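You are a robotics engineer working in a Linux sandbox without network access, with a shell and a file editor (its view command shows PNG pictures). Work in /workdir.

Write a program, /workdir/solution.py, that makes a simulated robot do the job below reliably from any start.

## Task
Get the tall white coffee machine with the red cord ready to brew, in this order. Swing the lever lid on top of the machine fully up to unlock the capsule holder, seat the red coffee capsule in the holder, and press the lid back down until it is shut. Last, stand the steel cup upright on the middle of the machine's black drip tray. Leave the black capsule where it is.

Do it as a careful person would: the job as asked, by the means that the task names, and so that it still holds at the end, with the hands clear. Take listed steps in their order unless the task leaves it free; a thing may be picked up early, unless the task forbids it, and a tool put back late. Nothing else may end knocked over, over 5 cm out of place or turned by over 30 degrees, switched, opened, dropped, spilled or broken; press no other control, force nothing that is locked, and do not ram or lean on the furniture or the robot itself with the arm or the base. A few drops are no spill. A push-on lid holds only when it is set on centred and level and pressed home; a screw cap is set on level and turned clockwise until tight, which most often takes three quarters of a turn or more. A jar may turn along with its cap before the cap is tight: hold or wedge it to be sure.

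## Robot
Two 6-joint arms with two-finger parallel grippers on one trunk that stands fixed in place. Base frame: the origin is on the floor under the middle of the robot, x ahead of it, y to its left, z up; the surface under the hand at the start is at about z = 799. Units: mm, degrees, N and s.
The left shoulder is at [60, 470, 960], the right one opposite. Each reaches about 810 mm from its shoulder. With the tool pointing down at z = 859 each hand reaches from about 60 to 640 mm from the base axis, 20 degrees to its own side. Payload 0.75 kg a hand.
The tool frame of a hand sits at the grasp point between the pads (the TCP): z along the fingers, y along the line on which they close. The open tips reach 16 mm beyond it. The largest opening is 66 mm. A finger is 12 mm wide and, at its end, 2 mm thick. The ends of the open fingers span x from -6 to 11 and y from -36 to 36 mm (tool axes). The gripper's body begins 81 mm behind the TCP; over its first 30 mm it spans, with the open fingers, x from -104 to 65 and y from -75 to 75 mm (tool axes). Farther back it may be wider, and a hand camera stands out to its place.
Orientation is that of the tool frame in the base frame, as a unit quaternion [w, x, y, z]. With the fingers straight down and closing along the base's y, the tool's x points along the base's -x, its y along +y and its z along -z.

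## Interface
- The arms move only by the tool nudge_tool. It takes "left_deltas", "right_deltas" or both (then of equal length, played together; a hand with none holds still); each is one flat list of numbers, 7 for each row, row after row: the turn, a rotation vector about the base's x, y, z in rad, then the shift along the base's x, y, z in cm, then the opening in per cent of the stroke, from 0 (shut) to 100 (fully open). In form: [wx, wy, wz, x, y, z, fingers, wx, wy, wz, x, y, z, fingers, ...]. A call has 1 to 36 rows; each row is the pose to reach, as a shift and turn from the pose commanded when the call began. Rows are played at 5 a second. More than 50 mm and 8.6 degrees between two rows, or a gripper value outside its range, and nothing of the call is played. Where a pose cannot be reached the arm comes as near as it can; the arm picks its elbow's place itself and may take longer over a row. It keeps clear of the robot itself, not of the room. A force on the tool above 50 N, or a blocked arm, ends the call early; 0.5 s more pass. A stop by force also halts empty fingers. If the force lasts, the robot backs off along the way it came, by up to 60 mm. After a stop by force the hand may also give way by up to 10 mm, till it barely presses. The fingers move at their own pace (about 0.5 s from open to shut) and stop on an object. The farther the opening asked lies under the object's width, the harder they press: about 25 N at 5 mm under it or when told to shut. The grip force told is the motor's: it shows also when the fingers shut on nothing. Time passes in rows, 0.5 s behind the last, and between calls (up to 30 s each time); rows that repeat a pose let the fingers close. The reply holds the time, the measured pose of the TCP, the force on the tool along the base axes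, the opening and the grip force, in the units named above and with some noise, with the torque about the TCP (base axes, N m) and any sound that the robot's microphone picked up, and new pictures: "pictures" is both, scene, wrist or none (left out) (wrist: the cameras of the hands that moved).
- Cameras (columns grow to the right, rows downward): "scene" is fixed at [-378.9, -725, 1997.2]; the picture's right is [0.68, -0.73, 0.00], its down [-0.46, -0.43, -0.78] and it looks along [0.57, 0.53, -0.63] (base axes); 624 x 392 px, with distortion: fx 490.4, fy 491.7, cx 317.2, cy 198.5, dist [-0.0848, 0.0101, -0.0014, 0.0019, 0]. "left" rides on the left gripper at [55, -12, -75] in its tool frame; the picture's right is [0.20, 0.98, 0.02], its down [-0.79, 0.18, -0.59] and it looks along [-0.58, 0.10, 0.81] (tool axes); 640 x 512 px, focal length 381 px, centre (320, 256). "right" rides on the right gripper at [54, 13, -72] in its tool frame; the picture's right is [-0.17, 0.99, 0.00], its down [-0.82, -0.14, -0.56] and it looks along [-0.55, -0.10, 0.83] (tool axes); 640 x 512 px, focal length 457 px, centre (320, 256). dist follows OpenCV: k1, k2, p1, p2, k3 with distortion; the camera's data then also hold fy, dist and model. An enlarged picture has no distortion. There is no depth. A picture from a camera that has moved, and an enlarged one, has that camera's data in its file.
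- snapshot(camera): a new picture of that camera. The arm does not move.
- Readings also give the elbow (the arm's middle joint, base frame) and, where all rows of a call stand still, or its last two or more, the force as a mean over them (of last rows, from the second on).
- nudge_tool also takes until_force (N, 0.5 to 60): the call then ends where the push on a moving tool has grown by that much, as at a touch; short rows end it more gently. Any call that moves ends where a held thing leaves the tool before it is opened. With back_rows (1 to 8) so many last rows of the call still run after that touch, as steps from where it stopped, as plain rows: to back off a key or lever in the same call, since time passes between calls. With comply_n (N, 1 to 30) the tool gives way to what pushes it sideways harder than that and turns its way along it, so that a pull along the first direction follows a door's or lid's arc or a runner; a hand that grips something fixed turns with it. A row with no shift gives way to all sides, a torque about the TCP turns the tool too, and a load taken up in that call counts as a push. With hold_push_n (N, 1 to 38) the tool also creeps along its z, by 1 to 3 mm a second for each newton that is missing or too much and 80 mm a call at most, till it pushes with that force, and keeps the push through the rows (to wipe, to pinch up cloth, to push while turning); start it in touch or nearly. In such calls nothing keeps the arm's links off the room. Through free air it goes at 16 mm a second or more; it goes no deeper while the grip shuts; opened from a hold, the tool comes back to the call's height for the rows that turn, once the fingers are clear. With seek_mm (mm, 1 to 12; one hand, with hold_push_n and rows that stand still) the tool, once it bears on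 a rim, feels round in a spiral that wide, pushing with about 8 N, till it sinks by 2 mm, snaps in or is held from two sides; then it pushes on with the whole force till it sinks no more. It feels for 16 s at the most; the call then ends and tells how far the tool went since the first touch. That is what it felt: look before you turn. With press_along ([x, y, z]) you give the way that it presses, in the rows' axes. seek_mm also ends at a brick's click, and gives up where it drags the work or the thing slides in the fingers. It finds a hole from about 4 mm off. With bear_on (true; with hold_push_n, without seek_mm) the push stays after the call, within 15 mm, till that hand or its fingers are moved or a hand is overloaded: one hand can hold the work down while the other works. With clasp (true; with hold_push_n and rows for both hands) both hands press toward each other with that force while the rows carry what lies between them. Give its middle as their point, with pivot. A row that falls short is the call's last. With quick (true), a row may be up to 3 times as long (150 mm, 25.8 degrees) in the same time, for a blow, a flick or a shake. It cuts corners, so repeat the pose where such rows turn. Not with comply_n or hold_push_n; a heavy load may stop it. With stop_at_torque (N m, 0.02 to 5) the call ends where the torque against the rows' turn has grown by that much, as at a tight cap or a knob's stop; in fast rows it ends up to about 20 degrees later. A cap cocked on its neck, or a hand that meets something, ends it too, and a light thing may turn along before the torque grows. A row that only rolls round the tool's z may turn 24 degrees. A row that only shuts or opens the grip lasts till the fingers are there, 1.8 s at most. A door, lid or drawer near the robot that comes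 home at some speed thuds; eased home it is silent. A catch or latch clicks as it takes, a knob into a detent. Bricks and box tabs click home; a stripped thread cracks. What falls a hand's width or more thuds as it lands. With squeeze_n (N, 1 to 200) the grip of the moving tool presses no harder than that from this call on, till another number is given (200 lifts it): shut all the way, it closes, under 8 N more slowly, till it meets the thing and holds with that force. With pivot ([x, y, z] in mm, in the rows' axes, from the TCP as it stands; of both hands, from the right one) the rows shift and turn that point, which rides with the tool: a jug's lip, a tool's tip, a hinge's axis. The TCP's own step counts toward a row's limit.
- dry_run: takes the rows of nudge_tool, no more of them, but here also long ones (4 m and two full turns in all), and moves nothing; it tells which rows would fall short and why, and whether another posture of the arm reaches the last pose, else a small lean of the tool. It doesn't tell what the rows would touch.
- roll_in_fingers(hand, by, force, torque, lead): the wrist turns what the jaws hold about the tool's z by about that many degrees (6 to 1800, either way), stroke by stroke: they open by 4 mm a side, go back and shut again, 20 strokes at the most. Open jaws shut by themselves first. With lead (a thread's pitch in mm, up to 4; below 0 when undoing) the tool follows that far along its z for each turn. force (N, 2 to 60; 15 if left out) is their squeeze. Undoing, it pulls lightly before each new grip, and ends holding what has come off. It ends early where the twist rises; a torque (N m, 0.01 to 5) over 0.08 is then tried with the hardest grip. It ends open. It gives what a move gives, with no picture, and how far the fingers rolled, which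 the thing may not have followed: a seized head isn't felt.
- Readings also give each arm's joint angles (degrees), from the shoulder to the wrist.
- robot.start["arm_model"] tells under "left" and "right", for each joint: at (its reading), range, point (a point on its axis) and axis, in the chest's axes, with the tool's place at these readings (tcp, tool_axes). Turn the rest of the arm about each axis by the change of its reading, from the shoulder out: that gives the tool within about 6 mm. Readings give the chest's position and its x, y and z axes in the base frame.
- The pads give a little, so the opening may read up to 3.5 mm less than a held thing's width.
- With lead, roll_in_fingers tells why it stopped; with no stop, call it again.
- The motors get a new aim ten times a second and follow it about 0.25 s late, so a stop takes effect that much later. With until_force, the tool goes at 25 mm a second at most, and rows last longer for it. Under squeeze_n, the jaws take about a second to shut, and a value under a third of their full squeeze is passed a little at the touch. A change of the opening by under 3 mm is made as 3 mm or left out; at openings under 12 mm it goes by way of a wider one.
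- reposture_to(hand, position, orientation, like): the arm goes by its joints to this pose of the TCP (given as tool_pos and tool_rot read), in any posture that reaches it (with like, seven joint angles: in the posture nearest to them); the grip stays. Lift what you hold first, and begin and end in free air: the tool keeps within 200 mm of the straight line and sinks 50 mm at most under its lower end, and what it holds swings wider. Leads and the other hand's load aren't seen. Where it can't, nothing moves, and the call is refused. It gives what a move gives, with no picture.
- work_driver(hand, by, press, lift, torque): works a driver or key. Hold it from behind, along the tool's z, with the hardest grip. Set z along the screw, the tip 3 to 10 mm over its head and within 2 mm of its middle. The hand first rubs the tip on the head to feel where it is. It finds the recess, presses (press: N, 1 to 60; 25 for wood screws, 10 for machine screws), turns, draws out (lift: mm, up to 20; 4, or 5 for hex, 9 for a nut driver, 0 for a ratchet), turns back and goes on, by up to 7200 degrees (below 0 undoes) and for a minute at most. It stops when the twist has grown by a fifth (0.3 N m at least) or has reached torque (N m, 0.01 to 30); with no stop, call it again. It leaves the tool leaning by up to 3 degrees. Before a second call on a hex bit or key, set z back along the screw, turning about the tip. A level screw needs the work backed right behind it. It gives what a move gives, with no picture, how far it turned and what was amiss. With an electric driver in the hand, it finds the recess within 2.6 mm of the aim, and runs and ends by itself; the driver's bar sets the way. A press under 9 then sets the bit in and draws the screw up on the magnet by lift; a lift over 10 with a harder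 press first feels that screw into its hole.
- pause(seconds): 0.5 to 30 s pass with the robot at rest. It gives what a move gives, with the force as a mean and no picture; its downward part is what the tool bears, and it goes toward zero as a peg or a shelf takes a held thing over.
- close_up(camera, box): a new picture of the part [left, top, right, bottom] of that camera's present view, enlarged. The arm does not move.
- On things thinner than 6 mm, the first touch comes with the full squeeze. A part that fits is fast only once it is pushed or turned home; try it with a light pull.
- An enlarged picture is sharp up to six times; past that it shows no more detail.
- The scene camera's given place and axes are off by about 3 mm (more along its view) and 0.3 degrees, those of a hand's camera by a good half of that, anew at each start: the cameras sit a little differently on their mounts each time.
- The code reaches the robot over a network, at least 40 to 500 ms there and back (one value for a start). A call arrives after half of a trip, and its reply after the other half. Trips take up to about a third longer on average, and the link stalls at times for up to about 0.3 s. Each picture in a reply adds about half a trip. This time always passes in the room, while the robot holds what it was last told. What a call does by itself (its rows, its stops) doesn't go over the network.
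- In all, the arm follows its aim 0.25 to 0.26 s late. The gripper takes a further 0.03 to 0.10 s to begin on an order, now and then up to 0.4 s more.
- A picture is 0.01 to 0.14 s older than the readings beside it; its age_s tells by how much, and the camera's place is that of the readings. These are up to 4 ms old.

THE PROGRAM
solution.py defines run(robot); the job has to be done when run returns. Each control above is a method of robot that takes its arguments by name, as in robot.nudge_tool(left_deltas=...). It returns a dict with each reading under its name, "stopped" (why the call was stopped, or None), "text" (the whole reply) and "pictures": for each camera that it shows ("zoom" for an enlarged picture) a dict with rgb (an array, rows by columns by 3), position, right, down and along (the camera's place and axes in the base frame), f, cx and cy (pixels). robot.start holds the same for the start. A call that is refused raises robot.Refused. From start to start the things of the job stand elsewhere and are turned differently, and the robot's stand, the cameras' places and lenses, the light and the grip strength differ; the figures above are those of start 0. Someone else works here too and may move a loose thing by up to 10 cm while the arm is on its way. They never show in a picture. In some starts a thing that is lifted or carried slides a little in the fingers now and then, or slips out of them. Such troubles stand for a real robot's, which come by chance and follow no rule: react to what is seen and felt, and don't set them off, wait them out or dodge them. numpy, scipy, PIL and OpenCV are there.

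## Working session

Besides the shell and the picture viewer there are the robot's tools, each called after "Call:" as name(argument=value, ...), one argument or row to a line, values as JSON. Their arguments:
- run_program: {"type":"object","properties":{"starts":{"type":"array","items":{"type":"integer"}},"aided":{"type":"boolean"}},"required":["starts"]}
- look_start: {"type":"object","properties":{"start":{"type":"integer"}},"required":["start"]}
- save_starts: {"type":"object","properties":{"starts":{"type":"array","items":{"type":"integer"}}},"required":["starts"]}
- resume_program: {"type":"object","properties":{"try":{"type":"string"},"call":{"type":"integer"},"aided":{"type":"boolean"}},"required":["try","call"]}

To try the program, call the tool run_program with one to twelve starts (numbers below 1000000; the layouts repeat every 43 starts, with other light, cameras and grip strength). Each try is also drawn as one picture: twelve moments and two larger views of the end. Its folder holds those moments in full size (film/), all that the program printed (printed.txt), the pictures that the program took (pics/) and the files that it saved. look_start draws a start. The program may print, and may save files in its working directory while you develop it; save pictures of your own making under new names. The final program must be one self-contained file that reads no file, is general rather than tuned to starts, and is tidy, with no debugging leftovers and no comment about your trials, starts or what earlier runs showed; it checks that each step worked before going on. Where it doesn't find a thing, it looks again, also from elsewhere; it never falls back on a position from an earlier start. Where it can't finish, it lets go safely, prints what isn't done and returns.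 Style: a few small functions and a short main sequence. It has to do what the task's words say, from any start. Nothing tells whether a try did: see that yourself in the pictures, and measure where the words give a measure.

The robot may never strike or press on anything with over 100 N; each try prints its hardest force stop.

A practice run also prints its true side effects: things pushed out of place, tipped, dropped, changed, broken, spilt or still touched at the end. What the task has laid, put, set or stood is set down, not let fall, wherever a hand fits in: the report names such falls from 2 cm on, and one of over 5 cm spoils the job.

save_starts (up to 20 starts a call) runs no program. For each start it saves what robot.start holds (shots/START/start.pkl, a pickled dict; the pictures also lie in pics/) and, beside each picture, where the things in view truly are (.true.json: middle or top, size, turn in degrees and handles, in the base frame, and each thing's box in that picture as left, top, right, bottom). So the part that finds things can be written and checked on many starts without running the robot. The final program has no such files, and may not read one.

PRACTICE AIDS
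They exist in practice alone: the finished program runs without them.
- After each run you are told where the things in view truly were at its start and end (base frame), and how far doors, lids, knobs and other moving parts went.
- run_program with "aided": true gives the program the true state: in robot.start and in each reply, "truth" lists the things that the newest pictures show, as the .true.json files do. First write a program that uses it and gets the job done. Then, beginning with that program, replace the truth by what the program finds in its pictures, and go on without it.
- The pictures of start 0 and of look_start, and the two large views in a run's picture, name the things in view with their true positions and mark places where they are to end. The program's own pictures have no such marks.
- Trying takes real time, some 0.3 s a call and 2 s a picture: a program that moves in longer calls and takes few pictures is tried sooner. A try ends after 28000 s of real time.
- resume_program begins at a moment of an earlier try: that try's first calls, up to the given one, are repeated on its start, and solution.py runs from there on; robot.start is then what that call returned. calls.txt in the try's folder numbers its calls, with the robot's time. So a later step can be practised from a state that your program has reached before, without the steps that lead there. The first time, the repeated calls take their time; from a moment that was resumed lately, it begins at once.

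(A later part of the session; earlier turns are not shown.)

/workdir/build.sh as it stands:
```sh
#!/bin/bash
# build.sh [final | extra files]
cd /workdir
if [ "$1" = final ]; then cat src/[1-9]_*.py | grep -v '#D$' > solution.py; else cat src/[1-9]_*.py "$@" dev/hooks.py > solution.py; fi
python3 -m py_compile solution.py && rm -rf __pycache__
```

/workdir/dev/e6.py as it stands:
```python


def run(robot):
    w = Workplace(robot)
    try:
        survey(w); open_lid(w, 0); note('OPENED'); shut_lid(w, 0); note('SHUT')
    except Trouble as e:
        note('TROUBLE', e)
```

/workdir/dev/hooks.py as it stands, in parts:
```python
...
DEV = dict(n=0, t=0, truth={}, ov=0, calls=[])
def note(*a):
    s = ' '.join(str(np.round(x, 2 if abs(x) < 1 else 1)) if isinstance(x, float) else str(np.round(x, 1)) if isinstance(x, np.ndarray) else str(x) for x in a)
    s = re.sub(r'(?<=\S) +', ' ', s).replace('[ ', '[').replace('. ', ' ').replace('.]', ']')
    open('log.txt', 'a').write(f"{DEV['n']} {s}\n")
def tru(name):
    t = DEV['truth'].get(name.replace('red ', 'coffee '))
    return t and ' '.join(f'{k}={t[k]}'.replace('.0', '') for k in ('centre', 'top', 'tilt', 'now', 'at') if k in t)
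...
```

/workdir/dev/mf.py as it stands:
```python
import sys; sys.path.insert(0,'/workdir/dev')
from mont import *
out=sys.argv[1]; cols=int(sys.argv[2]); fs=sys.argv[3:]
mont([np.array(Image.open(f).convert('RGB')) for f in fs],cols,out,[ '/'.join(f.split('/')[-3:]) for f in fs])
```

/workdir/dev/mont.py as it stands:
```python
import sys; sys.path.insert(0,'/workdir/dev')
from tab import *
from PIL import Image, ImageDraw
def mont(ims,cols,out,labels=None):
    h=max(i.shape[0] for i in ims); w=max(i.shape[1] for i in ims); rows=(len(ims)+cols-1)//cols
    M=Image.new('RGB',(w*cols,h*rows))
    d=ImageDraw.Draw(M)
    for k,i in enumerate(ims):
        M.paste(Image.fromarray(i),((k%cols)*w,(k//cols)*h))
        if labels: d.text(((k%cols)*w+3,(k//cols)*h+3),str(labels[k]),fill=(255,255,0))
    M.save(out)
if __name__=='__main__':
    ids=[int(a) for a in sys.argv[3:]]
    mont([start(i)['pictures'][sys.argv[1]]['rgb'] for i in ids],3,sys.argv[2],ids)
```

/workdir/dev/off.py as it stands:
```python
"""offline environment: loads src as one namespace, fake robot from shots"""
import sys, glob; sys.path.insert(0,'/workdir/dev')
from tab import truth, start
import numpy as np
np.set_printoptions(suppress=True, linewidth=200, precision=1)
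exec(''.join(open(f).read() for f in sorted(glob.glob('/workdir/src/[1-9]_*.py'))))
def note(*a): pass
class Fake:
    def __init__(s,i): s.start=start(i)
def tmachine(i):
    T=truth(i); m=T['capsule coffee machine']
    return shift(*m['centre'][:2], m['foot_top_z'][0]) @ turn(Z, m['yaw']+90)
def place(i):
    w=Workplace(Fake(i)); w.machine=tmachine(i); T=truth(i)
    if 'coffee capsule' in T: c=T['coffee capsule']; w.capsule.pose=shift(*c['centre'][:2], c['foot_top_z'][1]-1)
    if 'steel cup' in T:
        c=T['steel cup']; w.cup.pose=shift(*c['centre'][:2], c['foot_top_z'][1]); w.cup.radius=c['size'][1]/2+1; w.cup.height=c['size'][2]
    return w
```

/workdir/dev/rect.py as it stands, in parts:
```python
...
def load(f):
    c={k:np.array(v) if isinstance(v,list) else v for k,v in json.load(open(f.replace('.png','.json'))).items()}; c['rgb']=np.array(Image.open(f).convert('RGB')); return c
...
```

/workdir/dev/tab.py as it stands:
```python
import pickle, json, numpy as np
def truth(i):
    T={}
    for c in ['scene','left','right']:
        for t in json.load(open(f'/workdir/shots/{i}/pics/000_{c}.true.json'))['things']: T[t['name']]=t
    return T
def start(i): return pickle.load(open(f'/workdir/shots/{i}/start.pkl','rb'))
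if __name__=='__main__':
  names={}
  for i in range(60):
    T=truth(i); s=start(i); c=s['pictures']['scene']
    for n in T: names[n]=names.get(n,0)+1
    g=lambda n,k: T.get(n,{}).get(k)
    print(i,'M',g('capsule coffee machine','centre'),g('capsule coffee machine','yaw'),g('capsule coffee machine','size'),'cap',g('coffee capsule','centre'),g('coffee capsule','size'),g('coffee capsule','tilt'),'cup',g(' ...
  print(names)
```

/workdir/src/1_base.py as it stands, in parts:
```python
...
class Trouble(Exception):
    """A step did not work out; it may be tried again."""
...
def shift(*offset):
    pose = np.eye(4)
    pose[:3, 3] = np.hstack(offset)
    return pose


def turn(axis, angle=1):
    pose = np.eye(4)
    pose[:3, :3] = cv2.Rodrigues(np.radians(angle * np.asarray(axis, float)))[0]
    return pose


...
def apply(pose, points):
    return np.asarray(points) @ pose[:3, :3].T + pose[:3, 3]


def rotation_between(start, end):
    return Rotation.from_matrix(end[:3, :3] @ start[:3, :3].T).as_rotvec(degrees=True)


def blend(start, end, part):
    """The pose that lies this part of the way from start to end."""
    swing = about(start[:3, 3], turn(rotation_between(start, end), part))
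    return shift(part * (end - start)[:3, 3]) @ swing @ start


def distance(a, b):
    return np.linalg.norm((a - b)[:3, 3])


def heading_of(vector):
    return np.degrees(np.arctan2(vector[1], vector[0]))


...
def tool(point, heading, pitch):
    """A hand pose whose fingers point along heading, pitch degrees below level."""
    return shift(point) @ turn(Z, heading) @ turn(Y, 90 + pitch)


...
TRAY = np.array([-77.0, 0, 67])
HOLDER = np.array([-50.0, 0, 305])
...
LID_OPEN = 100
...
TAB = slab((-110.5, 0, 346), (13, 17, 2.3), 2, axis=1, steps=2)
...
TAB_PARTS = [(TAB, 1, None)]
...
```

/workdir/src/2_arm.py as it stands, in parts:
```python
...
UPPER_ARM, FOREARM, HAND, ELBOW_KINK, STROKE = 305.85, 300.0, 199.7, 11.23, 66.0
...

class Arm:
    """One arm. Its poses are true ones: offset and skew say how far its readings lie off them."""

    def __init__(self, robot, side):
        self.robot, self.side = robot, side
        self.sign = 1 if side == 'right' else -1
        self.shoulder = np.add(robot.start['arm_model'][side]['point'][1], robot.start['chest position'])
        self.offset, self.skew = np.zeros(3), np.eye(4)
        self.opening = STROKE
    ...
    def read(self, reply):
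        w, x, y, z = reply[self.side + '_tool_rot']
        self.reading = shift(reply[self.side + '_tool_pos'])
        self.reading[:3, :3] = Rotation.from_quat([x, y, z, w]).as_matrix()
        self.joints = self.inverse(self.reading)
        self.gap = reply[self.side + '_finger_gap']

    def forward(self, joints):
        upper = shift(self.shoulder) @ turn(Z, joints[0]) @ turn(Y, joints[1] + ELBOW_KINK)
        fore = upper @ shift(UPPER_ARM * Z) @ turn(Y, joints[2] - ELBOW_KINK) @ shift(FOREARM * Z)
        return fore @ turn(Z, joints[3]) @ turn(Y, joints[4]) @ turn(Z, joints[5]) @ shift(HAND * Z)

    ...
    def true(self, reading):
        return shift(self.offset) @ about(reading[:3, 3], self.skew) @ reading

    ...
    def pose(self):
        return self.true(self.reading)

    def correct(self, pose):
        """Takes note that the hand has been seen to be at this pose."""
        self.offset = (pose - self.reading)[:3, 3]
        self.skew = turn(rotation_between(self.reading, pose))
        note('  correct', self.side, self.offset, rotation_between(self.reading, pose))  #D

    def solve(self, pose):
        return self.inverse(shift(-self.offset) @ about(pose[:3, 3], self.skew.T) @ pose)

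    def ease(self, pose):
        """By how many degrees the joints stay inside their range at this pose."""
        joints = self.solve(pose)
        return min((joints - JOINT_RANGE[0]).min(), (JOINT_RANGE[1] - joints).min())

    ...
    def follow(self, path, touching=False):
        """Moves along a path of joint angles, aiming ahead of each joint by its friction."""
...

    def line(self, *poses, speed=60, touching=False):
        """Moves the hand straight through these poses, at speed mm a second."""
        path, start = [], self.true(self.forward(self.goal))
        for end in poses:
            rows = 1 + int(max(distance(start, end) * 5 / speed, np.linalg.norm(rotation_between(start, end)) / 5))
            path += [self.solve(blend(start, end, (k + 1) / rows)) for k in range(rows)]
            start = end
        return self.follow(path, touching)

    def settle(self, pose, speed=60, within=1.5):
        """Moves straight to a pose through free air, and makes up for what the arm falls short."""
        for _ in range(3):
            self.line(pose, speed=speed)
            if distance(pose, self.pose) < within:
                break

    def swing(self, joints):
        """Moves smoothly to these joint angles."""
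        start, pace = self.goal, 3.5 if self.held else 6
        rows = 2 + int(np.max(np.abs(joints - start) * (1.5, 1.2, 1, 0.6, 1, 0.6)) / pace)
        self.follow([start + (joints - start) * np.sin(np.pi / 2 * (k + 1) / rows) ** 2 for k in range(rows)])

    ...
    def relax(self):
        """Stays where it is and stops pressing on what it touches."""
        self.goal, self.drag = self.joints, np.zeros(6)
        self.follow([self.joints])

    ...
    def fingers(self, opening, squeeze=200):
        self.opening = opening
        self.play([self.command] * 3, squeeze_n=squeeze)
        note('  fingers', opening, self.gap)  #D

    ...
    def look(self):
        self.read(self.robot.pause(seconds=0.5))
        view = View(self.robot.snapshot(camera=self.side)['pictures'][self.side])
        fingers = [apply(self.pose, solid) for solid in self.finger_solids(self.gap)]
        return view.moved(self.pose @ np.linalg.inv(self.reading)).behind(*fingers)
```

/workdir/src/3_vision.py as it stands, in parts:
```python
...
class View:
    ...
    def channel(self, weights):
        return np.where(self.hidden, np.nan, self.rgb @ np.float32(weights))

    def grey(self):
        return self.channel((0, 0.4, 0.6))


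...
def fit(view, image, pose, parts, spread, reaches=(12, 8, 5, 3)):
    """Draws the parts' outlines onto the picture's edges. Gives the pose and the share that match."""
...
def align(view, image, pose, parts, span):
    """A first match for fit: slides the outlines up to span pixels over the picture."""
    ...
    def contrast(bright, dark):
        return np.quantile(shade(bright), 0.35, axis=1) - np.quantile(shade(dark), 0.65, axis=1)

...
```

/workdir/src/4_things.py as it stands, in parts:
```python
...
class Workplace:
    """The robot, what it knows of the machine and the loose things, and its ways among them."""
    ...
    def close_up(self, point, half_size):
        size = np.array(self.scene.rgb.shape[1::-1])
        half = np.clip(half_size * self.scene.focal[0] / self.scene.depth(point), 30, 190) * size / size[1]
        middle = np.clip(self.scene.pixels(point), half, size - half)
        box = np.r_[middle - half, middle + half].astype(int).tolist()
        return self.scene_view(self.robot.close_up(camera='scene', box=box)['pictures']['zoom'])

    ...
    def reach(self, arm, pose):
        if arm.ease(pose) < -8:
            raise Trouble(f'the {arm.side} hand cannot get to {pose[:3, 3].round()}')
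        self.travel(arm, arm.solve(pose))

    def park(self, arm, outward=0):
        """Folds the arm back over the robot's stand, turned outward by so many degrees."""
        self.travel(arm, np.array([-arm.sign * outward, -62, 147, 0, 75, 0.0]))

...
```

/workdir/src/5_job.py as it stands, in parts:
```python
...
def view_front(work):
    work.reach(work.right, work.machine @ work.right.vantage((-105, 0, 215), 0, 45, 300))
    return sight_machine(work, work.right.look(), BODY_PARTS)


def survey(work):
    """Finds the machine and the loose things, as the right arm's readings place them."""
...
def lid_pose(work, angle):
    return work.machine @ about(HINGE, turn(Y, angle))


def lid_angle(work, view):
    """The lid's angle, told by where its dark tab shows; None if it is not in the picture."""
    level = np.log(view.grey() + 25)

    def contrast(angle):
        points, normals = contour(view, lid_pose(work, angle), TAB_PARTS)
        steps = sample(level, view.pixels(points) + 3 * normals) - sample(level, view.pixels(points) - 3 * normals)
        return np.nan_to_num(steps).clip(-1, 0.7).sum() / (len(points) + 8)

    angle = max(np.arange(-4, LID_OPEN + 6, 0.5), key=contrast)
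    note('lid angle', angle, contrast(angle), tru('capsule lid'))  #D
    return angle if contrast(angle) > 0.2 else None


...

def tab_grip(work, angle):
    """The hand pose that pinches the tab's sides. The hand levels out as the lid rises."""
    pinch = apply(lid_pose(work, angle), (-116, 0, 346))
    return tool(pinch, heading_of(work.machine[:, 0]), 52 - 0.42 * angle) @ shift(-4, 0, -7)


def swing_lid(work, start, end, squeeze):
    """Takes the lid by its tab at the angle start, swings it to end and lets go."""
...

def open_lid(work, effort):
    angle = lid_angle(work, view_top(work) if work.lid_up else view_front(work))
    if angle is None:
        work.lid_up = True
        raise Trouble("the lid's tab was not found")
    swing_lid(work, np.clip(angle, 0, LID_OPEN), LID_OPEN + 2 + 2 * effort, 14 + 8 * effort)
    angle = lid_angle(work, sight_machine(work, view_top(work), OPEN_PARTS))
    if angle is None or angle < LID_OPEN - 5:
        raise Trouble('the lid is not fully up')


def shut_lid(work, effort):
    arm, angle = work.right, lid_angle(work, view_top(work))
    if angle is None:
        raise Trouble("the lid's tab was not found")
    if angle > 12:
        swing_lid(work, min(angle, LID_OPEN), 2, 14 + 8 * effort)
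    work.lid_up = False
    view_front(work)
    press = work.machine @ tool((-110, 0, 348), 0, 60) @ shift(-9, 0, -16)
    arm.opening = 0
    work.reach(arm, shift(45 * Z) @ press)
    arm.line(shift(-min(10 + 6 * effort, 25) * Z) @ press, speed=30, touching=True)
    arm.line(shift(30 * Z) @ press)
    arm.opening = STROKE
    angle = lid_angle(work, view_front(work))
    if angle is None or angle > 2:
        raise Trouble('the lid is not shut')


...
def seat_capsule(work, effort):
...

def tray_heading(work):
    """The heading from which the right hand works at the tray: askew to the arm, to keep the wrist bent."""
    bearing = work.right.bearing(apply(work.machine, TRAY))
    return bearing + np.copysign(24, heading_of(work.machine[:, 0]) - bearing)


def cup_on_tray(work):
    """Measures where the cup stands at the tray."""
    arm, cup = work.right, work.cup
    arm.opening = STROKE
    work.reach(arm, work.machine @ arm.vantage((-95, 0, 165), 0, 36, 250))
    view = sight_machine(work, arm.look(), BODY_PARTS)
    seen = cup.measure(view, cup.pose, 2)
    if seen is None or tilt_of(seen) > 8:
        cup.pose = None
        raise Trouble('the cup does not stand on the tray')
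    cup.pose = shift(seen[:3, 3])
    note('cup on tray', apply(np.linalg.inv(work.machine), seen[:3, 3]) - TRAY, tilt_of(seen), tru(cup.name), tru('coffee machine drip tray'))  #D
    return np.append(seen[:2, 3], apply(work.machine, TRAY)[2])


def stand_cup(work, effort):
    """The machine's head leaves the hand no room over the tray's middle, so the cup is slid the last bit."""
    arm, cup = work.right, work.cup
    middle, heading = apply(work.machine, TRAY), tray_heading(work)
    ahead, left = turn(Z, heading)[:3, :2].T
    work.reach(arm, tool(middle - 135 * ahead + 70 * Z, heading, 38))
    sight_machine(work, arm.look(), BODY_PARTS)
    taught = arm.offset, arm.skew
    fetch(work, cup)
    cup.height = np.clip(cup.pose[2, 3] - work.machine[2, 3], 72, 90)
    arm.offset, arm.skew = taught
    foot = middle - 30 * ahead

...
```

```bash
cd /workdir && for s in 3 17 10; do echo == $s; grep -v -e travel -e spot runs/011_start$s/log.txt | tail -n +5; done; python3 dev/mf.py dev/m1.png 3 $(ls runs/011_start3/ov* | tail -1) $(ls runs/011_start10/ov* | tail -1) $(ls runs/011_start17/ov* | tail -2) $(ls runs/011_start3/film/* | tail -2)
```

```text
== 3
11   sight 0.7
11   correct right [7.4 4.4 3.9] [-2.6 -1.4 -1.7]
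11 machine [669.5 -382.8 793.1] 1.9 centre=[673, -383, 961] tilt=0 at=11
12   mv r 2 [416.7 -350.9 1151.2] e [1.7 0.3 -1.3] q [18 2 70 1 102 15] F [15 6 10] 65.9
14   sight 0.72
14   correct right [0.2 -0 -0.8] [-2.7 -1.2 -1.7]
14 lid angle 1.0 0.5021953 centre=[627, -384, 1143] now=-0 at=14
15   mv r 6 [506.6 -389.9 1206.4] e [0.7 -1.8 -1.9] q [11 -2 71 -3 73 9] F [14 3 11] 65.9
16   mv r 3 [525.6 -385.5 1182.1] e [-2.1 1.9 1.2] q [11 1 73 -3 68 9] F [2 2 7] 65.9
18   correct right [1.6 1.4 -1.2] [-2.7 -1.2 -1.7]
19   mv r 6 [552 -387.7 1150.2] e [-0.5 -1 0.7] q [10 4 75 -2 63 8] F [2 1 7] 65.9
20   fingers 0 35.9
21   !! nudge_tool {'stopped': 'stopped in row 6 (right hand): the held thing left the tool; the commanded pose is now the measured one', 'stopped in row 6 (right hand)': 'the held thing left the tool; the commanded pose is now the measured one'}
21 TROUBLE the right arm was stopped: stopped in row 6 (right hand): the held thing left the tool; the commanded pose is now the measured one
21 END t 27.7
== 17
12   sight 0.75
12   correct right [0.6 -2 15 ] [-1.3 1.6 -4.9]
12 machine [556.2 -363.7 801.8] 1.3 centre=[560, -368, 967] tilt=0 at=12
13   mv r 2 [301.1 -340.5 1165.1] e [-0.1 -0.6 0.7] q [32 -22 93 -5 96 25] F [9 7 11] 66.0
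15   sight 0.74
15   correct right [1 -0.4 -0.5] [-1.1 1.9 -4.7]
15 lid angle 1.0 0.5177888 centre=[514, -369, 1149] now=-0 at=15
16   mv r 5 [393.3 -368 1215.1] e [0.6 -0.5 -1.9] q [23 -22 91 -10 72 17] F [0 3 -7] 66.0
17   mv r 3 [413.9 -366.6 1191 ] e [-0.5 0.4 1.5] q [21 -20 95 -10 66 16] F [-1 2 8] 66.0
19   correct right [5.1 2.1 -5.8] [-1.1 1.9 -4.7]
20   mv r 5 [438.6 -365.7 1158.1] e [-0.6 0.7 -0.1] q [19 -18 98 -9 60 16] F [0 2 8] 66.0
21   fingers 0 35.7
22   mv r 30 [614.5 -366.7 1281.9] e [-0.5 -4.4 4.4] q [13 1 79 -23 18 23] F [-14 -4 -4] 35.4
23   mv r 1 [616 -367 1282] e [1.5 -0.3 0.1] q [13 1 79 -23 17 23] F [0 2 3] 35.4
24   fingers 66.0 66.0
25   mv r 5 [570.7 -367.7 1290.4] e [4.2 0.2 -6.9] q [14 -7 86 -24 20 25] F [16 5 7] 66.0
26   mv r 4 [568.1 -367.3 1343 ] e [-2.6 0.4 2.6] q [15 -4 73 -17 29 17] F [-13 -5 -15] 66.0
27   mv r 8 [404.2 -349.8 1198 ] e [-2.4 0.1 2.7] q [28 -26 101 -19 59 25] F [11 4 8] 66.0
29   sight 1.0
29   correct right [4.6 0.4 -7.2] [1.4 1.8 -3.6]
29 lid angle 0.0 0.21241005 centre=[604, -367, 1208] now=98.4 at=29
29 TROUBLE the lid is not fully up
29 END t 38.4
== 10
13   sight 0.74
13   correct right [15.9 16.9 12.7] [4.3 -1.2 -1 ]
13 machine [409.8 -873.3 804.4] -35.4 centre=[418, -871, 969] tilt=0 at=13
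14   mv r 2 [208.5 -715.8 1163.3] e [-1.5 -2.3 -0 ] q [-59 -17 89 0 98 -25] F [7 -9 11] 66.1
16   sight 0.78
16   correct right [0.5 -0.2 -0.6] [4.2 -1.5 -1.2]
16 lid angle 1.0 0.5321412 centre=[381, -844, 1151] now=-0 at=16
17   mv r 6 [275.9 -778.8 1218 ] e [-0.6 -0.3 -1.6] q [-63 -16 85 15 74 -29] F [-4 10 -10] 66.1
18   mv r 3 [294.6 -790.7 1191.9] e [0.4 0.4 -0.3] q [-60 -14 88 14 68 -29] F [0 -1 7] 66.1
20   correct right [2.6 -6.4 -4 ] [4.2 -1.5 -1.2]
21   mv r 5 [314.8 -804.2 1160.2] e [0.3 1.4 -0.6] q [-58 -12 92 14 62 -28] F [-1 -1 6] 66.1
22   fingers 0 35.7
23   !! nudge_tool {'stopped': 'stopped in row 6 (right hand): the held thing left the tool; the commanded pose is now the measured one', 'stopped in row 6 (right hand)': 'the held thing left the tool; the commanded pose is now the measured one'}
23 TROUBLE the right arm was stopped: stopped in row 6 (right hand): the held thing left the tool; the commanded pose is now the measured one
23 END t 27.7
```

View /workdir/dev/m1.png

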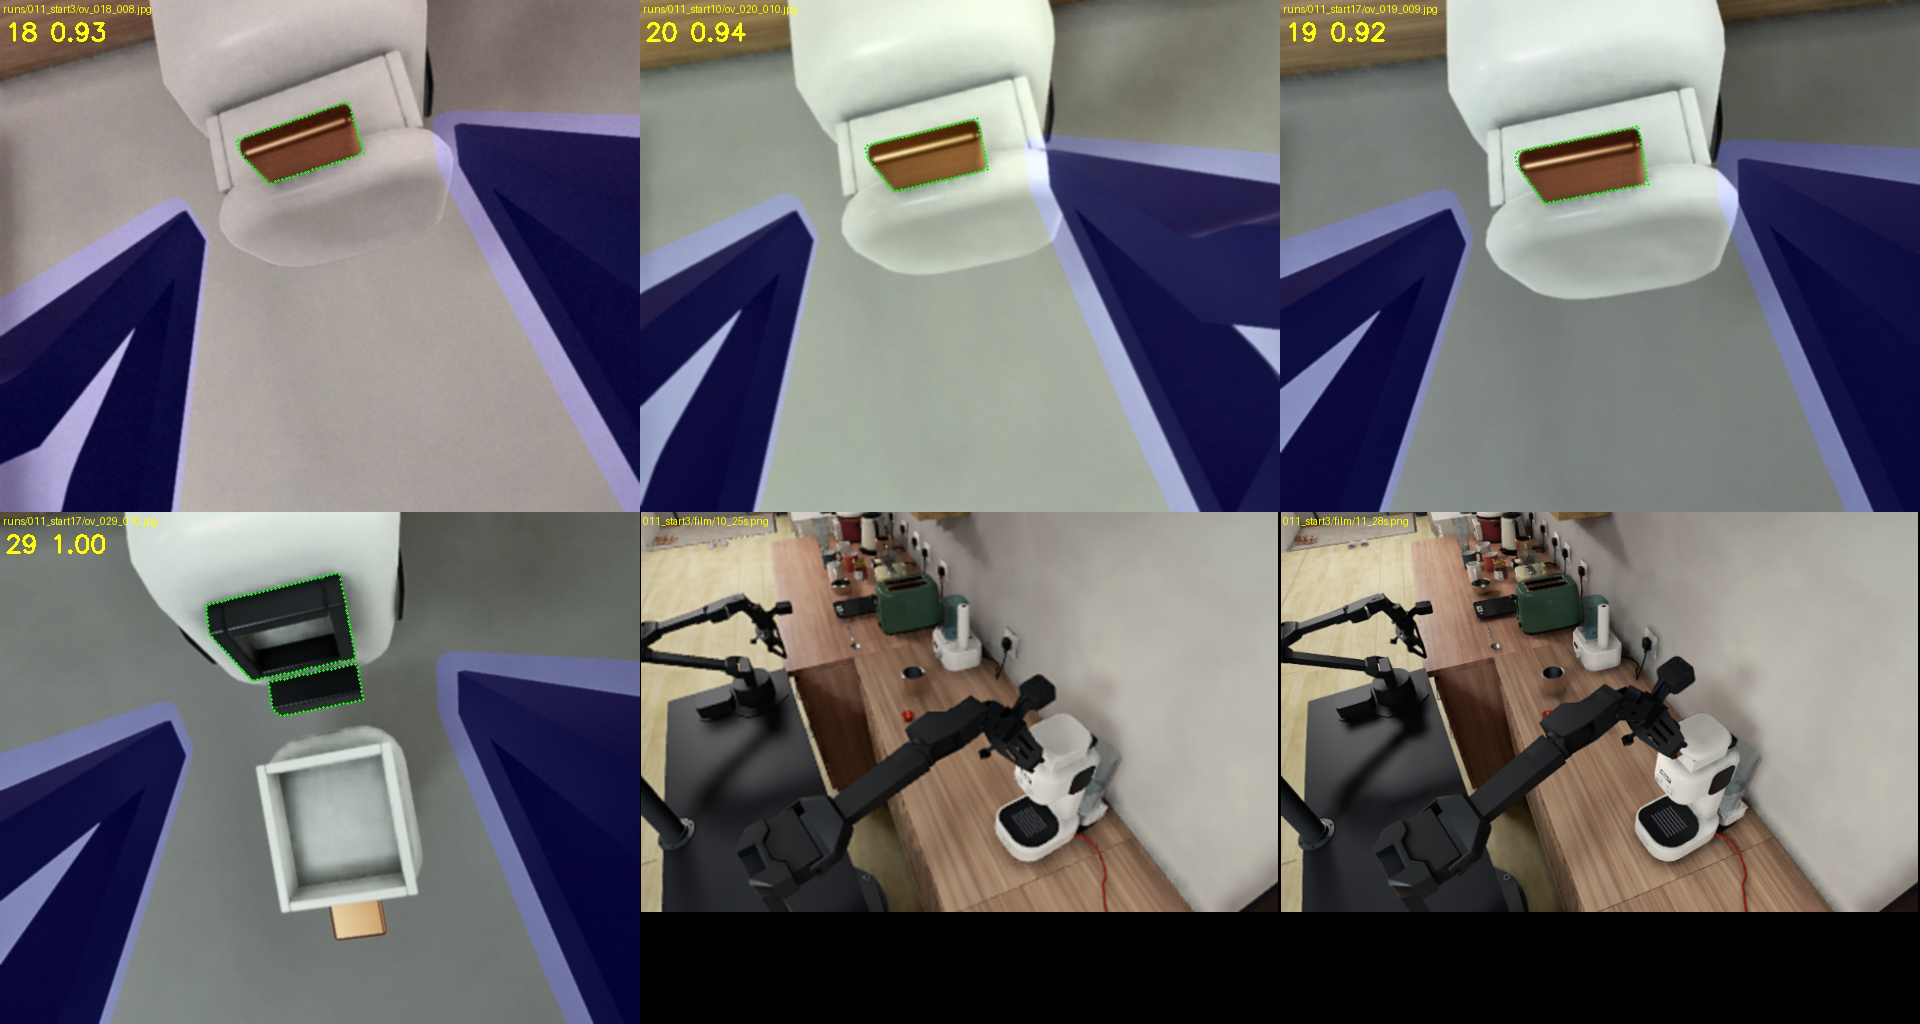

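```bash
cd /workdir && cat > dev/ed.py <<'EOF'
def sub(f,a,b,n=1):
    f='/workdir/'+f if '/' in f else __import__('glob').glob(f'/workdir/src/{f}_*.py')[0]
    s=open(f).read(); assert s.count(a)>=1,(f,a); open(f,'w').write(s.replace(a,b,n))
def cut(f,a,b,new):
    """replace from a (incl.) up to b (excl.; None = end)"""
    f='/workdir/'+f if '/' in f else __import__('glob').glob(f'/workdir/src/{f}_*.py')[0]
    s=open(f).read(); i=s.index(a); j=len(s) if b is None else s.index(b,i); open(f,'w').write(s[:i]+new+s[j:])
EOF
cat > dev/e7.py <<'EOF'


def run(robot):
    work = w = Workplace(robot)
    try:
        survey(w); start = 0
        arm, grip, lid = work.right, tab_grip(work, start), lid_pose(work, start)
        work.reach(arm, grip @ shift(-75 * Z))
        arm.line(grip @ shift(-40 * Z))
        view = arm.look(); im = view.channel((-0.8, 0, 1))
        guess = align(view, view.grey(), lid, TAB_PARTS, 60)
        seen, share = fit(view, im, shift(apply(guess, TAB).mean(0) - apply(lid, TAB).mean(0)) @ lid, TAB_PARTS, (6, 6, 6, 0.5, 0.5, 0.5))
        arm.correct(shift(apply(lid, TAB).mean(0) - apply(seen, TAB).mean(0)) @ arm.pose)
        arm.settle(grip, speed=40, within=2.5)
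        arm.fingers(0, 200); note(DEV['calls'][-1][2]['right_finger_force'])
        w.close_up(arm.pose[:3, 3], 90); arm.look()
        for a in np.arange(1.5, 20, 1.5):
            arm.line(tab_grip(w, a), touching=True)
            if a in (6, 12, 18): w.close_up(arm.pose[:3, 3], 90); note(tru('capsule lid'), tru('capsule coffee machine'))
    except Trouble as e:
        note('TROUBLE', e)
EOF
./build.sh dev/e7.py; python3 -c "
import pickle
for n,k,r in pickle.load(open('runs/011_start3/calls.pkl','rb'))[-2:]: print({a:b for a,b in r.items() if a.startswith('right')})"
```

```text
{'right_tool_pos': [551.3, -390.7, 1149.9], 'right_tool_rot': [0.321, -0.02, 0.946, 0.035], 'right_contact_force': [-1.9, 0.5, 3.8], 'right_mean force': [0.03, 0.49, 5.21], 'right_ft_torque': [-0.25, 0.25, -0.12], 'right_finger_gap': 35.9, 'right_finger_force': 13.4, 'right_joint angles': [9.8, 4.0, 0.0, 75.8, -1.7, 62.6, 7.6], 'right_elbow': [139.0, -455.8, 1255.0], "right joints allow a turn about the tool's z of": [160.0, -180.0]}
{'right_tool_pos': [561.1, -387.1, 1186.3], 'right_tool_rot': [0.373, -0.016, 0.927, 0.034], 'right_contact_force': [1.4, -0.1, 0.8], 'right_ft_torque': [0.11, -0.26, 0.06], 'right_finger_gap': 0.0, 'right_finger_force': 3.1, 'right_joint angles': [10.6, 3.8, 0.0, 71.7, -3.5, 60.7, 9.0], 'right_elbow': [137.8, -455.1, 1255.0], "right joints allow a turn about the tool's z of": [160.0, -180.0]}
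```

Call:
run_program(
  starts=[3,10],
  aided=true,
)

```text
start 3: the program ran to its end; ended at 38 s after 38 calls; force stops 0; side effects: coffee lid is still touched; picture: runs/012_start3/film.png
truly, at the start (base frame, mm): capsule lid middle [627.0, -384.0, 1143.0], turned to -0.0 degrees (shut 0.0, open 100.0); coffee capsule middle [497.0, 152.0, 813.0], turned 71.0 degrees; capsule holder top [623.0, -385.0, 1104.0], turned -88.0 degrees; steel cup middle [576.0, 285.0, 839.0], turned -118.0 degrees; coffee machine drip tray top [596.0, -386.0, 866.0], turned -88.0 degrees; long coffee key middle [556.0, -405.0, 1042.0], slid to -0.0 (shut 0.0, open 2.0); espresso key middle [555.0, -369.0, 1042.0], slid to -0.0 (shut 0.0, open 2.0); capsule coffee machine middle [673.0, -383.0, 961.0], turned -88.0 degrees
truly, at the end (base frame, mm): capsule lid middle [633.0, -383.0, 1164.0], turned to 17.5 degrees (shut 0.0, open 100.0); capsule holder top [622.0, -383.0, 1104.0], turned -88.0 degrees; steel cup middle [576.0, 285.0, 839.0], turned -118.0 degrees; coffee machine drip tray top [595.0, -384.0, 866.0], turned -88.0 degrees; long coffee key middle [555.0, -404.0, 1042.0], slid to -0.0 (shut 0.0, open 2.0); espresso key middle [554.0, -368.0, 1042.0], slid to -0.0 (shut 0.0, open 2.0); capsule coffee machine middle [672.0, -382.0, 961.0], turned -88.0 degrees; coffee machine tank middle [772.0, -379.0, 939.0], turned -88.0 degrees; long spoon middle [476.0, 736.0, 801.0], turned 174.0 degrees
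truly, parts that move: capsule lid turns from 0 (shut) to 100 (open) degrees: -0 at the start, -0 to 17.5 on the way, 17.5 at the end; long coffee key slides from 0 (shut) to 2 (open) mm: -0 at the start, -0 to -0 on the way, -0 at the end; espresso key slides from 0 (shut) to 2 (open) mm: -0 at the start, -0 to -0 on the way, -0 at the end

start 10: the program ran to its end; ended at 34 s after 38 calls; force stops 0; side effects: coffee lid is still touched; picture: runs/012_start10/film.png
truly, at the start (base frame, mm): capsule lid middle [381.0, -844.0, 1151.0], turned to -0.0 degrees (shut 0.0, open 100.0); coffee capsule middle [647.0, -431.0, 820.0], turned 148.0 degrees; capsule holder top [377.0, -842.0, 1112.0], turned -126.0 degrees; steel cup middle [719.0, -208.0, 848.0], turned -154.0 degrees; coffee machine drip tray top [355.0, -826.0, 874.0], turned -126.0 degrees; long coffee key middle [311.0, -817.0, 1050.0], slid to -0.0 (shut 0.0, open 2.0); espresso key middle [332.0, -788.0, 1050.0], slid to -0.0 (shut 0.0, open 2.0); capsule coffee machine middle [418.0, -871.0, 969.0], turned -126.0 degrees
truly, at the end (base frame, mm): capsule lid middle [386.0, -848.0, 1173.0], turned to 19.0 degrees (shut 0.0, open 100.0); coffee capsule middle [647.0, -431.0, 820.0], turned 148.0 degrees; capsule holder top [376.0, -842.0, 1112.0], turned -125.0 degrees; steel cup middle [719.0, -208.0, 848.0], turned -154.0 degrees; coffee machine drip tray top [354.0, -826.0, 874.0], turned -125.0 degrees; capsule coffee machine middle [417.0, -871.0, 969.0], turned -125.0 degrees; coffee machine tank middle [499.0, -929.0, 947.0], turned -125.0 degrees
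truly, parts that move: capsule lid turns from 0 (shut) to 100 (open) degrees: -0 at the start, -0 to 19 on the way, 19 at the end; long coffee key slides from 0 (shut) to 2 (open) mm: -0 at the start, -0 to -0 on the way, -0 at the end; espresso key slides from 0 (shut) to 2 (open) mm: -0 at the start, -0 to -0 on the way, -0 at the end
```

```bash
cd /workdir && for s in 3 10; do echo == $s; sed -n '/fingers 0/,$p' runs/012_start$s/log.txt; done; ls runs/012_start3/pics
```

```text
== 3
19   fingers 0 35.9
19 23.0
23   mv r 1 [552.8 -388.1 1149.4] e [0.1 -1.4 -1.6] q [10 5 74 -2 64 8] F [17 2 9] 35.9
24   mv r 1 [552.9 -388.1 1149.3] e [-0.1 -1.4 -5.3] q [10 5 74 -2 64 9] F [-5 -2 -10] 35.9
25   mv r 1 [552.9 -388.1 1149.4] e [-0.6 -1.5 -8.9] q [10 5 74 -2 64 9] F [1 -1 -5] 35.9
26   mv r 1 [553.1 -387.9 1149.6] e [-0.9 -1.3 -12.3] q [10 5 74 -3 64 9] F [-2 -2 -9] 35.9
27 centre=[627, -383, 1143] now=0.1 at=27 centre=[672, -382, 962] tilt=0 at=27
28   mv r 1 [554.7 -388 1151.2] e [0.1 -1.4 -14.3] q [10 5 74 -3 63 9] F [8 0 -5] 35.9
29   mv r 1 [554.9 -388.1 1165 ] e [-0.5 -1.5 -4.1] q [11 4 73 -4 63 10] F [0 -2 -3] 35.6
30   mv r 1 [556.1 -388.2 1170.6] e [-0.1 -1.6 -2.1] q [11 4 73 -4 63 9] F [-3 -1 -10] 35.6
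31   mv r 1 [556.5 -388 1172.5] e [-0.6 -1.5 -3.7] q [11 4 72 -4 63 9] F [-2 -2 -8] 35.9
32 centre=[629, -383, 1155] now=9.5 at=32 centre=[672, -382, 961] tilt=0 at=32
33   mv r 1 [557.9 -388.1 1178.1] e [-0.2 -1.6 -1.6] q [11 4 72 -4 63 9] F [-3 -2 -10] 35.9
34   mv r 1 [558.7 -388.2 1181.3] e [-0.5 -1.7 -1.9] q [11 4 71 -4 62 9] F [-3 -2 -9] 35.9
35   mv r 1 [560.1 -388.2 1185.2] e [-0.3 -1.8 -1.5] q [11 4 71 -4 62 9] F [2 -1 0] 35.6
36   mv r 1 [560.8 -387.9 1188.7] e [-0.9 -1.5 -1.4] q [11 4 71 -4 62 9] F [-8 -2 -13] 35.6
37 centre=[632, -383, 1163] now=16.4 at=37 centre=[672, -382, 961] tilt=0 at=37
38   mv r 1 [561.9 -388.3 1191.3] e [-1.2 -2 -2.2] q [11 4 70 -4 61 10] F [-12 -4 -12] 35.6
38 END t 37.7
== 10
19   fingers 0 35.4
19 19.8
23   mv r 1 [314.4 -806.6 1157.9] e [-0.5 -0.9 -3.5] q [-58 -12 92 13 62 -28] F [-1 3 -9] 35.4
24   mv r 1 [313.9 -806.5 1158.2] e [-1.3 -0.6 -6.9] q [-59 -12 92 14 62 -28] F [0 4 -16] 35.4
25   mv r 1 [313.6 -806.8 1158.3] e [-2 -0.6 -10.5] q [-59 -12 92 14 62 -28] F [3 0 -10] 35.4
26   mv r 1 [314.7 -807.7 1169.1] e [-1.3 -1.2 -3.3] q [-59 -12 91 15 62 -28] F [0 3 -9] 35.7
27 centre=[381, -845, 1157] now=5 at=27 centre=[417, -871, 969] tilt=0 at=27
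28   mv r 1 [314.9 -808.1 1173.3] e [-1.6 -1.2 -2.7] q [-59 -12 90 15 62 -28] F [1 1 -8] 35.4
29   mv r 1 [315.6 -808.5 1175.7] e [-1.5 -1.2 -3.9] q [-59 -12 90 16 62 -28] F [-1 2 -6] 35.4
30   mv r 1 [316.3 -809.2 1180.6] e [-1.5 -1.4 -2.6] q [-59 -12 90 16 62 -28] F [2 0 -4] 35.4
31   mv r 1 [316.8 -809.3 1183 ] e [-1.7 -1 -3.7] q [-59 -12 89 16 62 -28] F [-1 2 -6] 35.4
32 centre=[383, -846, 1164] now=10.7 at=32 centre=[417, -871, 969] tilt=0 at=32
33   mv r 1 [317.9 -809.7 1188.4] e [-1.4 -0.8 -1.8] q [-59 -12 89 16 62 -28] F [1 4 -8] 35.4
34   mv r 1 [318.5 -810.6 1191.1] e [-1.7 -1.1 -2.6] q [-59 -12 88 17 61 -28] F [0 4 -9] 35.4
35   mv r 1 [319.9 -811.3 1195.1] e [-1.3 -1.1 -2.1] q [-60 -12 88 17 61 -28] F [-1 6 -6] 35.4
36   mv r 1 [321 -812.1 1199.9] e [-1.3 -1.1 -0.7] q [-60 -12 87 17 61 -29] F [-2 7 -8] 35.4
37 centre=[386, -848, 1172] now=18.1 at=37 centre=[417, -871, 969] tilt=0 at=37
38   mv r 1 [321.9 -812.9 1202.2] e [-1.5 -1.1 -1.8] q [-60 -12 87 18 61 -29] F [-7 13 -10] 35.4
38 END t 34.2
000_left.json
000_left.png
000_right.json
000_right.png
000_scene.json
000_scene.png
004_scene.json
004_scene.png
005_zoom.json
005_zoom.png
006_scene.json
006_scene.png
007_zoom.json
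007_zoom.png
008_scene.json
008_scene.png
009_zoom.json
009_zoom.png
013_right.json
013_right.png
017_right.json
017_right.png
024_zoom.json
024_zoom.png
026_right.json
026_right.png
032_zoom.json
032_zoom.png
037_zoom.json
037_zoom.png
043_zoom.json
043_zoom.png
```

```bash
cd /workdir && python3 - <<'EOF'
import sys; sys.path.insert(0,'dev')
from ed import *
cut('2','    def line(','    def settle','''    def line(self, *poses, speed=60, touching=False):
        """Moves the hand straight through these poses, at speed mm a second, easing in and out."""
        stops = [self.true(self.forward(self.goal)), *poses]
        rows = np.cumsum([0] + [max(distance(a, b) * 5 / speed, np.linalg.norm(rotation_between(a, b)) / 4, 0.01)
                                for a, b in zip(stops, poses)])
        path = []
        for part in np.interp(rows[-1] * eased(rows[-1]), rows, range(len(stops))):
            leg = min(int(part), len(poses) - 1)
            path.append(self.solve(blend(stops[leg], stops[leg + 1], part - leg)))
        return self.follow(path, touching)

''')
cut('2','        rows = 2 + int(np.max','    def lag','''        rows = np.max(np.abs(joints - start) * (1.5, 1.2, 1, 0.6, 1, 0.6)) / pace
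        self.follow([start + (joints - start) * part for part in eased(rows)])

''')
sub('2','class Arm:','''def eased(rows):
    """The parts of a way that are done after each of a few more than so many rows."""
    speeds = np.convolve(np.ones(1 + int(rows)), (1, 3, 3, 1) if rows > 2 else (1,))
    return np.cumsum(speeds) / speeds.sum()


class Arm:''')
sub('2','3.5 if self.held else 6','4 if self.held else 7')
sub('5','''    """The lid's angle, told by where its dark tab shows; None if it is not in the picture."""
    level = np.log(view.grey() + 25)''','''    """The lid's angle, told by where its copper tab shows; None if it is not in the picture."""
    level = np.log((view.channel(Z) + 15) / (view.channel(X) + 15))''')
sub('5','clip(-1, 0.7).sum() / (len(points) + 8)','clip(-0.4, 0.4).sum() / (len(points) + 8)')
sub('5','contrast(angle) > 0.2','contrast(angle) > 0.12')
cut('5','def tab_grip','def open_lid','''def askew(work, point):
    """A heading for the level right hand at this point: askew to the arm, which keeps the wrist bent."""
    bearing = work.right.bearing(point)
    return bearing + np.copysign(22, heading_of(work.machine[:, 0]) - bearing)


def under_tab(work, angle):
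    """The hand pose whose shut fingertips bear the tab from below."""
    part = np.clip(angle / LID_OPEN, 0, 1)
    heading = np.interp(part ** 2, (0, 1), (askew(work, apply(work.machine, HOLDER)), heading_of(work.machine[:, 0])))
    return tool(apply(lid_pose(work, angle), (-106 - 15 * part, 0, 343.5)), heading, 7) @ shift(1, 0, -16)


def round_tab(work, angle):
    """The hand pose that pinches the tab's sides."""
    pinch = apply(lid_pose(work, angle), (-116, 0, 346))
    return tool(pinch, heading_of(work.machine[:, 0]), 52 - 0.42 * angle) @ shift(-4, 0, -6)


def sight_tab(work, angle, pose):
    """Brings the open hand up to this pose, and corrects its readings by the tab just ahead."""
    arm, lid = work.right, lid_pose(work, angle)
    work.reach(arm, pose @ shift(-75 * Z))
    arm.line(pose @ shift(-40 * Z))
    view, tab = arm.look(), TAB.mean(0)
    image = view.channel((-0.8, 0, 1)) + 180
    guess = shift(apply(align(view, image, lid, TAB_PARTS, 60), tab) - apply(lid, tab)) @ lid
    seen, share = fit(view, image, guess, TAB_PARTS, (6, 6, 6, 0.5, 0.5, 0.5))
    if share < 0.5:
        raise Trouble("the lid's tab does not show where it was expected")
    arm.correct(shift(apply(lid, tab) - apply(seen, tab)) @ arm.pose)


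def push_lid_up(work, start, end):
    arm = work.right
    sight_tab(work, start, under_tab(work, start - 7))
    arm.fingers(0)
    arm.settle(under_tab(work, start - 7), speed=40, within=3)
    work.lid_up = True
    arm.line(*[under_tab(work, angle) for angle in np.linspace(start - 6, end, 30)], speed=45, touching=True)
    arm.line(shift(8 * Z) @ under_tab(work, end) @ shift(-70 * Z))


def pull_lid_down(work, start):
    arm = work.right
    sight_tab(work, start, round_tab(work, start))
    arm.settle(round_tab(work, start), speed=40, within=2.5)
    arm.fingers(0)
    if not 26 < arm.gap < 41:
        raise Trouble("the fingers missed the lid's tab")
    arm.line(*[round_tab(work, angle) for angle in np.linspace(start, 3, 30)], touching=True)
    arm.relax()
    arm.fingers(STROKE)
    arm.line(arm.pose @ shift(-50 * Z))


''')
sub('5','swing_lid(work, np.clip(angle, 0, LID_OPEN), LID_OPEN + 2 + 2 * effort, 14 + 8 * effort)','push_lid_up(work, np.clip(angle, 0, LID_OPEN), LID_OPEN + min(3 + effort, 6))')
sub('5','swing_lid(work, min(angle, LID_OPEN), 2, 14 + 8 * effort)','pull_lid_down(work, min(angle, LID_OPEN))')
sub('5','''    work.lid_up = False
    view_front(work)
''','''    work.lid_up = False
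''')
cut('5','def tray_heading','def cup_on_tray','')
sub('5','''    middle, heading = apply(work.machine, TRAY), tray_heading(work)
''','''    middle = apply(work.machine, TRAY)
    heading = askew(work, middle)
''')
EOF
cat > dev/t2.py <<'EOF'
from off import *
for i in range(43):
    w=place(i); a=w.right
    A=np.linspace(-7,104,12)
    mid=apply(w.machine,TRAY); h=askew(w,mid); ah=turn(Z,h)[:3,0]
    P=[tool(mid-135*ah+70*Z,h,38),tool(mid-30*ah+80*Z+33*Y,h,35),tool(mid-30*ah+80*Z-33*Y,h,35),tool(mid-40*ah+25*Z,h,30),tool(mid-110*ah+35*Z,h,30)]
    print(i, round(np.linalg.norm((w.machine[:3,3]-a.shoulder)[:2])), round(a.ease(under_tab(w,-7)@shift(-75*Z))), round(min(a.ease(under_tab(w,x)) for x in A)), [round(a.solve(under_tab(w,x))[3]) for x in A[::2]], [(round(a.ease(p)),round(a.solve(p)[3])) for p in P])
EOF
cd dev; python3 t2.py | sort -n -k2 | awk 'NR%4==1 || NR>39'; cd ..; ./build.sh dev/e6.py
```

```text
17 510 35 8 [-100, -91, -82, -73, -62, -48] [(24, -76), (21, -85), (11, -94), (13, -118), (16, -104)]
31 534 38 9 [101, 92, 82, 72, 60, 45] [(26, 77), (13, 92), (18, 84), (15, 117), (17, 106)]
19 539 39 9 [-101, -91, -82, -72, -59, -44] [(25, -77), (19, -83), (11, -91), (16, -116), (18, -106)]
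25 554 39 13 [105, 96, 87, 77, 67, 58] [(23, 84), (12, 98), (16, 88), (12, 120), (13, 111)]
41 561 39 5 [106, 96, 86, 74, 59, 37] [(23, 83), (11, 97), (17, 86), (14, 119), (14, 111)]
38 568 39 10 [-104, -94, -84, -73, -60, -44] [(23, -80), (18, -83), (10, -93), (17, -117), (17, -109)]
6 576 39 10 [-106, -96, -86, -75, -62, -46] [(22, -83), (17, -85), (10, -95), (16, -118), (15, -111)]
8 587 37 11 [-105, -95, -84, -72, -56, -37] [(21, -81), (17, -82), (10, -91), (19, -116), (18, -110)]
27 597 36 14 [-104, -94, -83, -71, -56, -39] [(21, -80), (17, -79), (10, -88), (20, -115), (20, -109)]
4 604 34 10 [-106, -95, -83, -69, -51, -26] [(20, -81), (17, -80), (9, -88), (20, -115), (20, -109)]
18 608 35 16 [-105, -95, -84, -71, -57, -41] [(20, -81), (17, -79), (9, -88), (19, -114), (20, -110)]
30 612 34 12 [-107, -96, -85, -71, -54, -33] [(20, -83), (17, -81), (9, -90), (20, -115), (19, -111)]
3 619 33 12 [-106, -95, -83, -69, -50, -26] [(20, -81), (17, -79), (9, -86), (19, -114), (21, -110)]
12 621 33 10 [-108, -97, -85, -71, -51, -25] [(19, -83), (17, -81), (9, -89), (19, -115), (19, -111)]
```

```bash
cd /workdir && cat > dev/e6.py <<'EOF'


def run(robot):
    w = Workplace(robot)
    try:
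        survey(w); open_lid(w, 0); note('OPENED'); seat_capsule(w, 0); note('SEATED'); shut_lid(w, 0); note('SHUT'); stand_cup(w, 0); note('STOOD'); w.park(w.right)
    except Trouble as e:
        note('TROUBLE', e); print(e)
EOF
./build.sh dev/e6.py
```

```text
(no output)
```

Call:
run_program(
  starts=[3,10],
  aided=true,
)

```text
start 3: the program ran to its end; ended at 43 s after 25 calls; force stops 0; side effects: none; picture: runs/013_start3/film.png
truly, at the start (base frame, mm): capsule lid middle [627.0, -384.0, 1143.0], turned to -0.0 degrees (shut 0.0, open 100.0); coffee capsule middle [497.0, 152.0, 813.0], turned 71.0 degrees; capsule holder top [623.0, -385.0, 1104.0], turned -88.0 degrees; steel cup middle [576.0, 285.0, 839.0], turned -118.0 degrees; coffee machine drip tray top [596.0, -386.0, 866.0], turned -88.0 degrees; long coffee key middle [556.0, -405.0, 1042.0], slid to -0.0 (shut 0.0, open 2.0); espresso key middle [555.0, -369.0, 1042.0], slid to -0.0 (shut 0.0, open 2.0); capsule coffee machine middle [673.0, -383.0, 961.0], turned -88.0 degrees
truly, at the end (base frame, mm): capsule lid middle [718.0, -381.0, 1202.0], turned to 99.1 degrees (shut 0.0, open 100.0); capsule holder top [623.0, -385.0, 1104.0], turned -88.0 degrees; steel cup middle [576.0, 285.0, 839.0], turned -118.0 degrees; coffee machine drip tray top [596.0, -386.0, 866.0], turned -88.0 degrees; espresso key middle [555.0, -369.0, 1042.0], slid to -0.0 (shut 0.0, open 2.0); long coffee key middle [556.0, -405.0, 1042.0], slid to -0.0 (shut 0.0, open 2.0); capsule coffee machine middle [673.0, -383.0, 961.0], turned -88.0 degrees; coffee machine tank middle [773.0, -379.0, 939.0], turned -88.0 degrees; long spoon middle [476.0, 736.0, 801.0], turned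 174.0 degrees
truly, parts that move: capsule lid turns from 0 (shut) to 100 (open) degrees: -0 at the start, -0 to 100 on the way, 99.1 at the end; long coffee key slides from 0 (shut) to 2 (open) mm: -0 at the start, -0 to -0 on the way, -0 at the end; espresso key slides from 0 (shut) to 2 (open) mm: -0 at the start, -0 to -0 on the way, -0 at the end
the lid is not fully up

start 10: the program ran to its end; ended at 40 s after 27 calls; force stops 0; side effects: none; picture: runs/013_start10/film.png
truly, at the start (base frame, mm): capsule lid middle [381.0, -844.0, 1151.0], turned to -0.0 degrees (shut 0.0, open 100.0); coffee capsule middle [647.0, -431.0, 820.0], turned 148.0 degrees; capsule holder top [377.0, -842.0, 1112.0], turned -126.0 degrees; steel cup middle [719.0, -208.0, 848.0], turned -154.0 degrees; coffee machine drip tray top [355.0, -826.0, 874.0], turned -126.0 degrees; long coffee key middle [311.0, -817.0, 1050.0], slid to -0.0 (shut 0.0, open 2.0); espresso key middle [332.0, -788.0, 1050.0], slid to -0.0 (shut 0.0, open 2.0); capsule coffee machine middle [418.0, -871.0, 969.0], turned -126.0 degrees
truly, at the end (base frame, mm): capsule lid middle [446.0, -891.0, 1212.0], turned to 90.9 degrees (shut 0.0, open 100.0); coffee capsule middle [647.0, -431.0, 820.0], turned 148.0 degrees; capsule holder top [377.0, -842.0, 1112.0], turned -126.0 degrees; steel cup middle [719.0, -208.0, 848.0], turned -154.0 degrees; coffee machine drip tray top [355.0, -826.0, 874.0], turned -126.0 degrees; capsule coffee machine middle [417.0, -871.0, 969.0], turned -126.0 degrees; coffee machine tank middle [499.0, -929.0, 947.0], turned -126.0 degrees
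truly, parts that move: capsule lid turns from 0 (shut) to 100 (open) degrees: -0 at the start, -0 to 100 on the way, 90.9 at the end; long coffee key slides from 0 (shut) to 2 (open) mm: -0 at the start, -0 to -0 on the way, -0 at the end; espresso key slides from 0 (shut) to 2 (open) mm: -0 at the start, -0 to -0 on the way, -0 at the end
the lid is not fully up
```

```bash
cd /workdir && for s in 3; do echo == $s; sed -n '/lid angle/,$p' runs/013_start$s/log.txt; done; echo; sed -n '/lid angle/,$p' runs/013_start10/log.txt | grep -v -e ' mv ' -e travel
```

```text
== 3
14 lid angle 1.0 0.34050572 centre=[627, -384, 1143] now=-0 at=14
14  travel right [0] -0.56
15   mv r 20 [472 -366 1134.3] e [-3.2 0 0.7] q [33 -15 125 -98 44 112] F [11 6 2] 65.9
16   mv r 7 [510.1 -375 1128.2] e [1.1 -0.9 -1.1] q [28 -10 120 -102 39 115] F [-12 -3 -2] 65.9
18   correct right [1.3 18 3.9] [-2.7 -1.2 -1.8]
19   fingers 0 0.0
20   mv r 9 [547.5 -382.4 1124.2] e [-0.1 0.8 -0.2] q [20 -5 117 -108 33 119] F [-12 -2 -2] 0.0
21   mv r 33 [719.9 -381.2 1269.7] e [0.6 0.6 -0.3] q [7 24 49 -7 25 10] F [-31 -4 -14] 0.0
22   mv r 9 [654.3 -382.2 1281.2] e [4.4 1.9 -5.3] q [8 9 70 -10 20 13] F [18 4 9] 0.0
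22  travel right [0] -2.0
23   mv r 9 [518.3 -363.2 1189.7] e [-3.3 0.3 4.5] q [13 -3 79 -4 63 11] F [14 4 8] 0.0
25   sight 1.0
25   correct right [-0.8 1.3 -2.6] [-2.2 -1.5 -0.9]
25 lid angle 0.0 0.022772035 centre=[718, -381, 1202] now=99.1 at=25
25 TROUBLE the lid is not fully up
25 END t 42.4

16 lid angle 1.0 0.33962262 centre=[381, -844, 1151] now=-0 at=16
20   correct right [-1.2 -16.8 15.1] [4.2 -1.5 -1.2]
21   fingers 0 0.0
27   sight 0.86
27   correct right [5.4 -8.9 -4.7] [5.4 0.1 -0.9]
27 lid angle -1.0 0.019480927 centre=[446, -891, 1212] now=90.9 at=27
27 TROUBLE the lid is not fully up
27 END t 40.1
```

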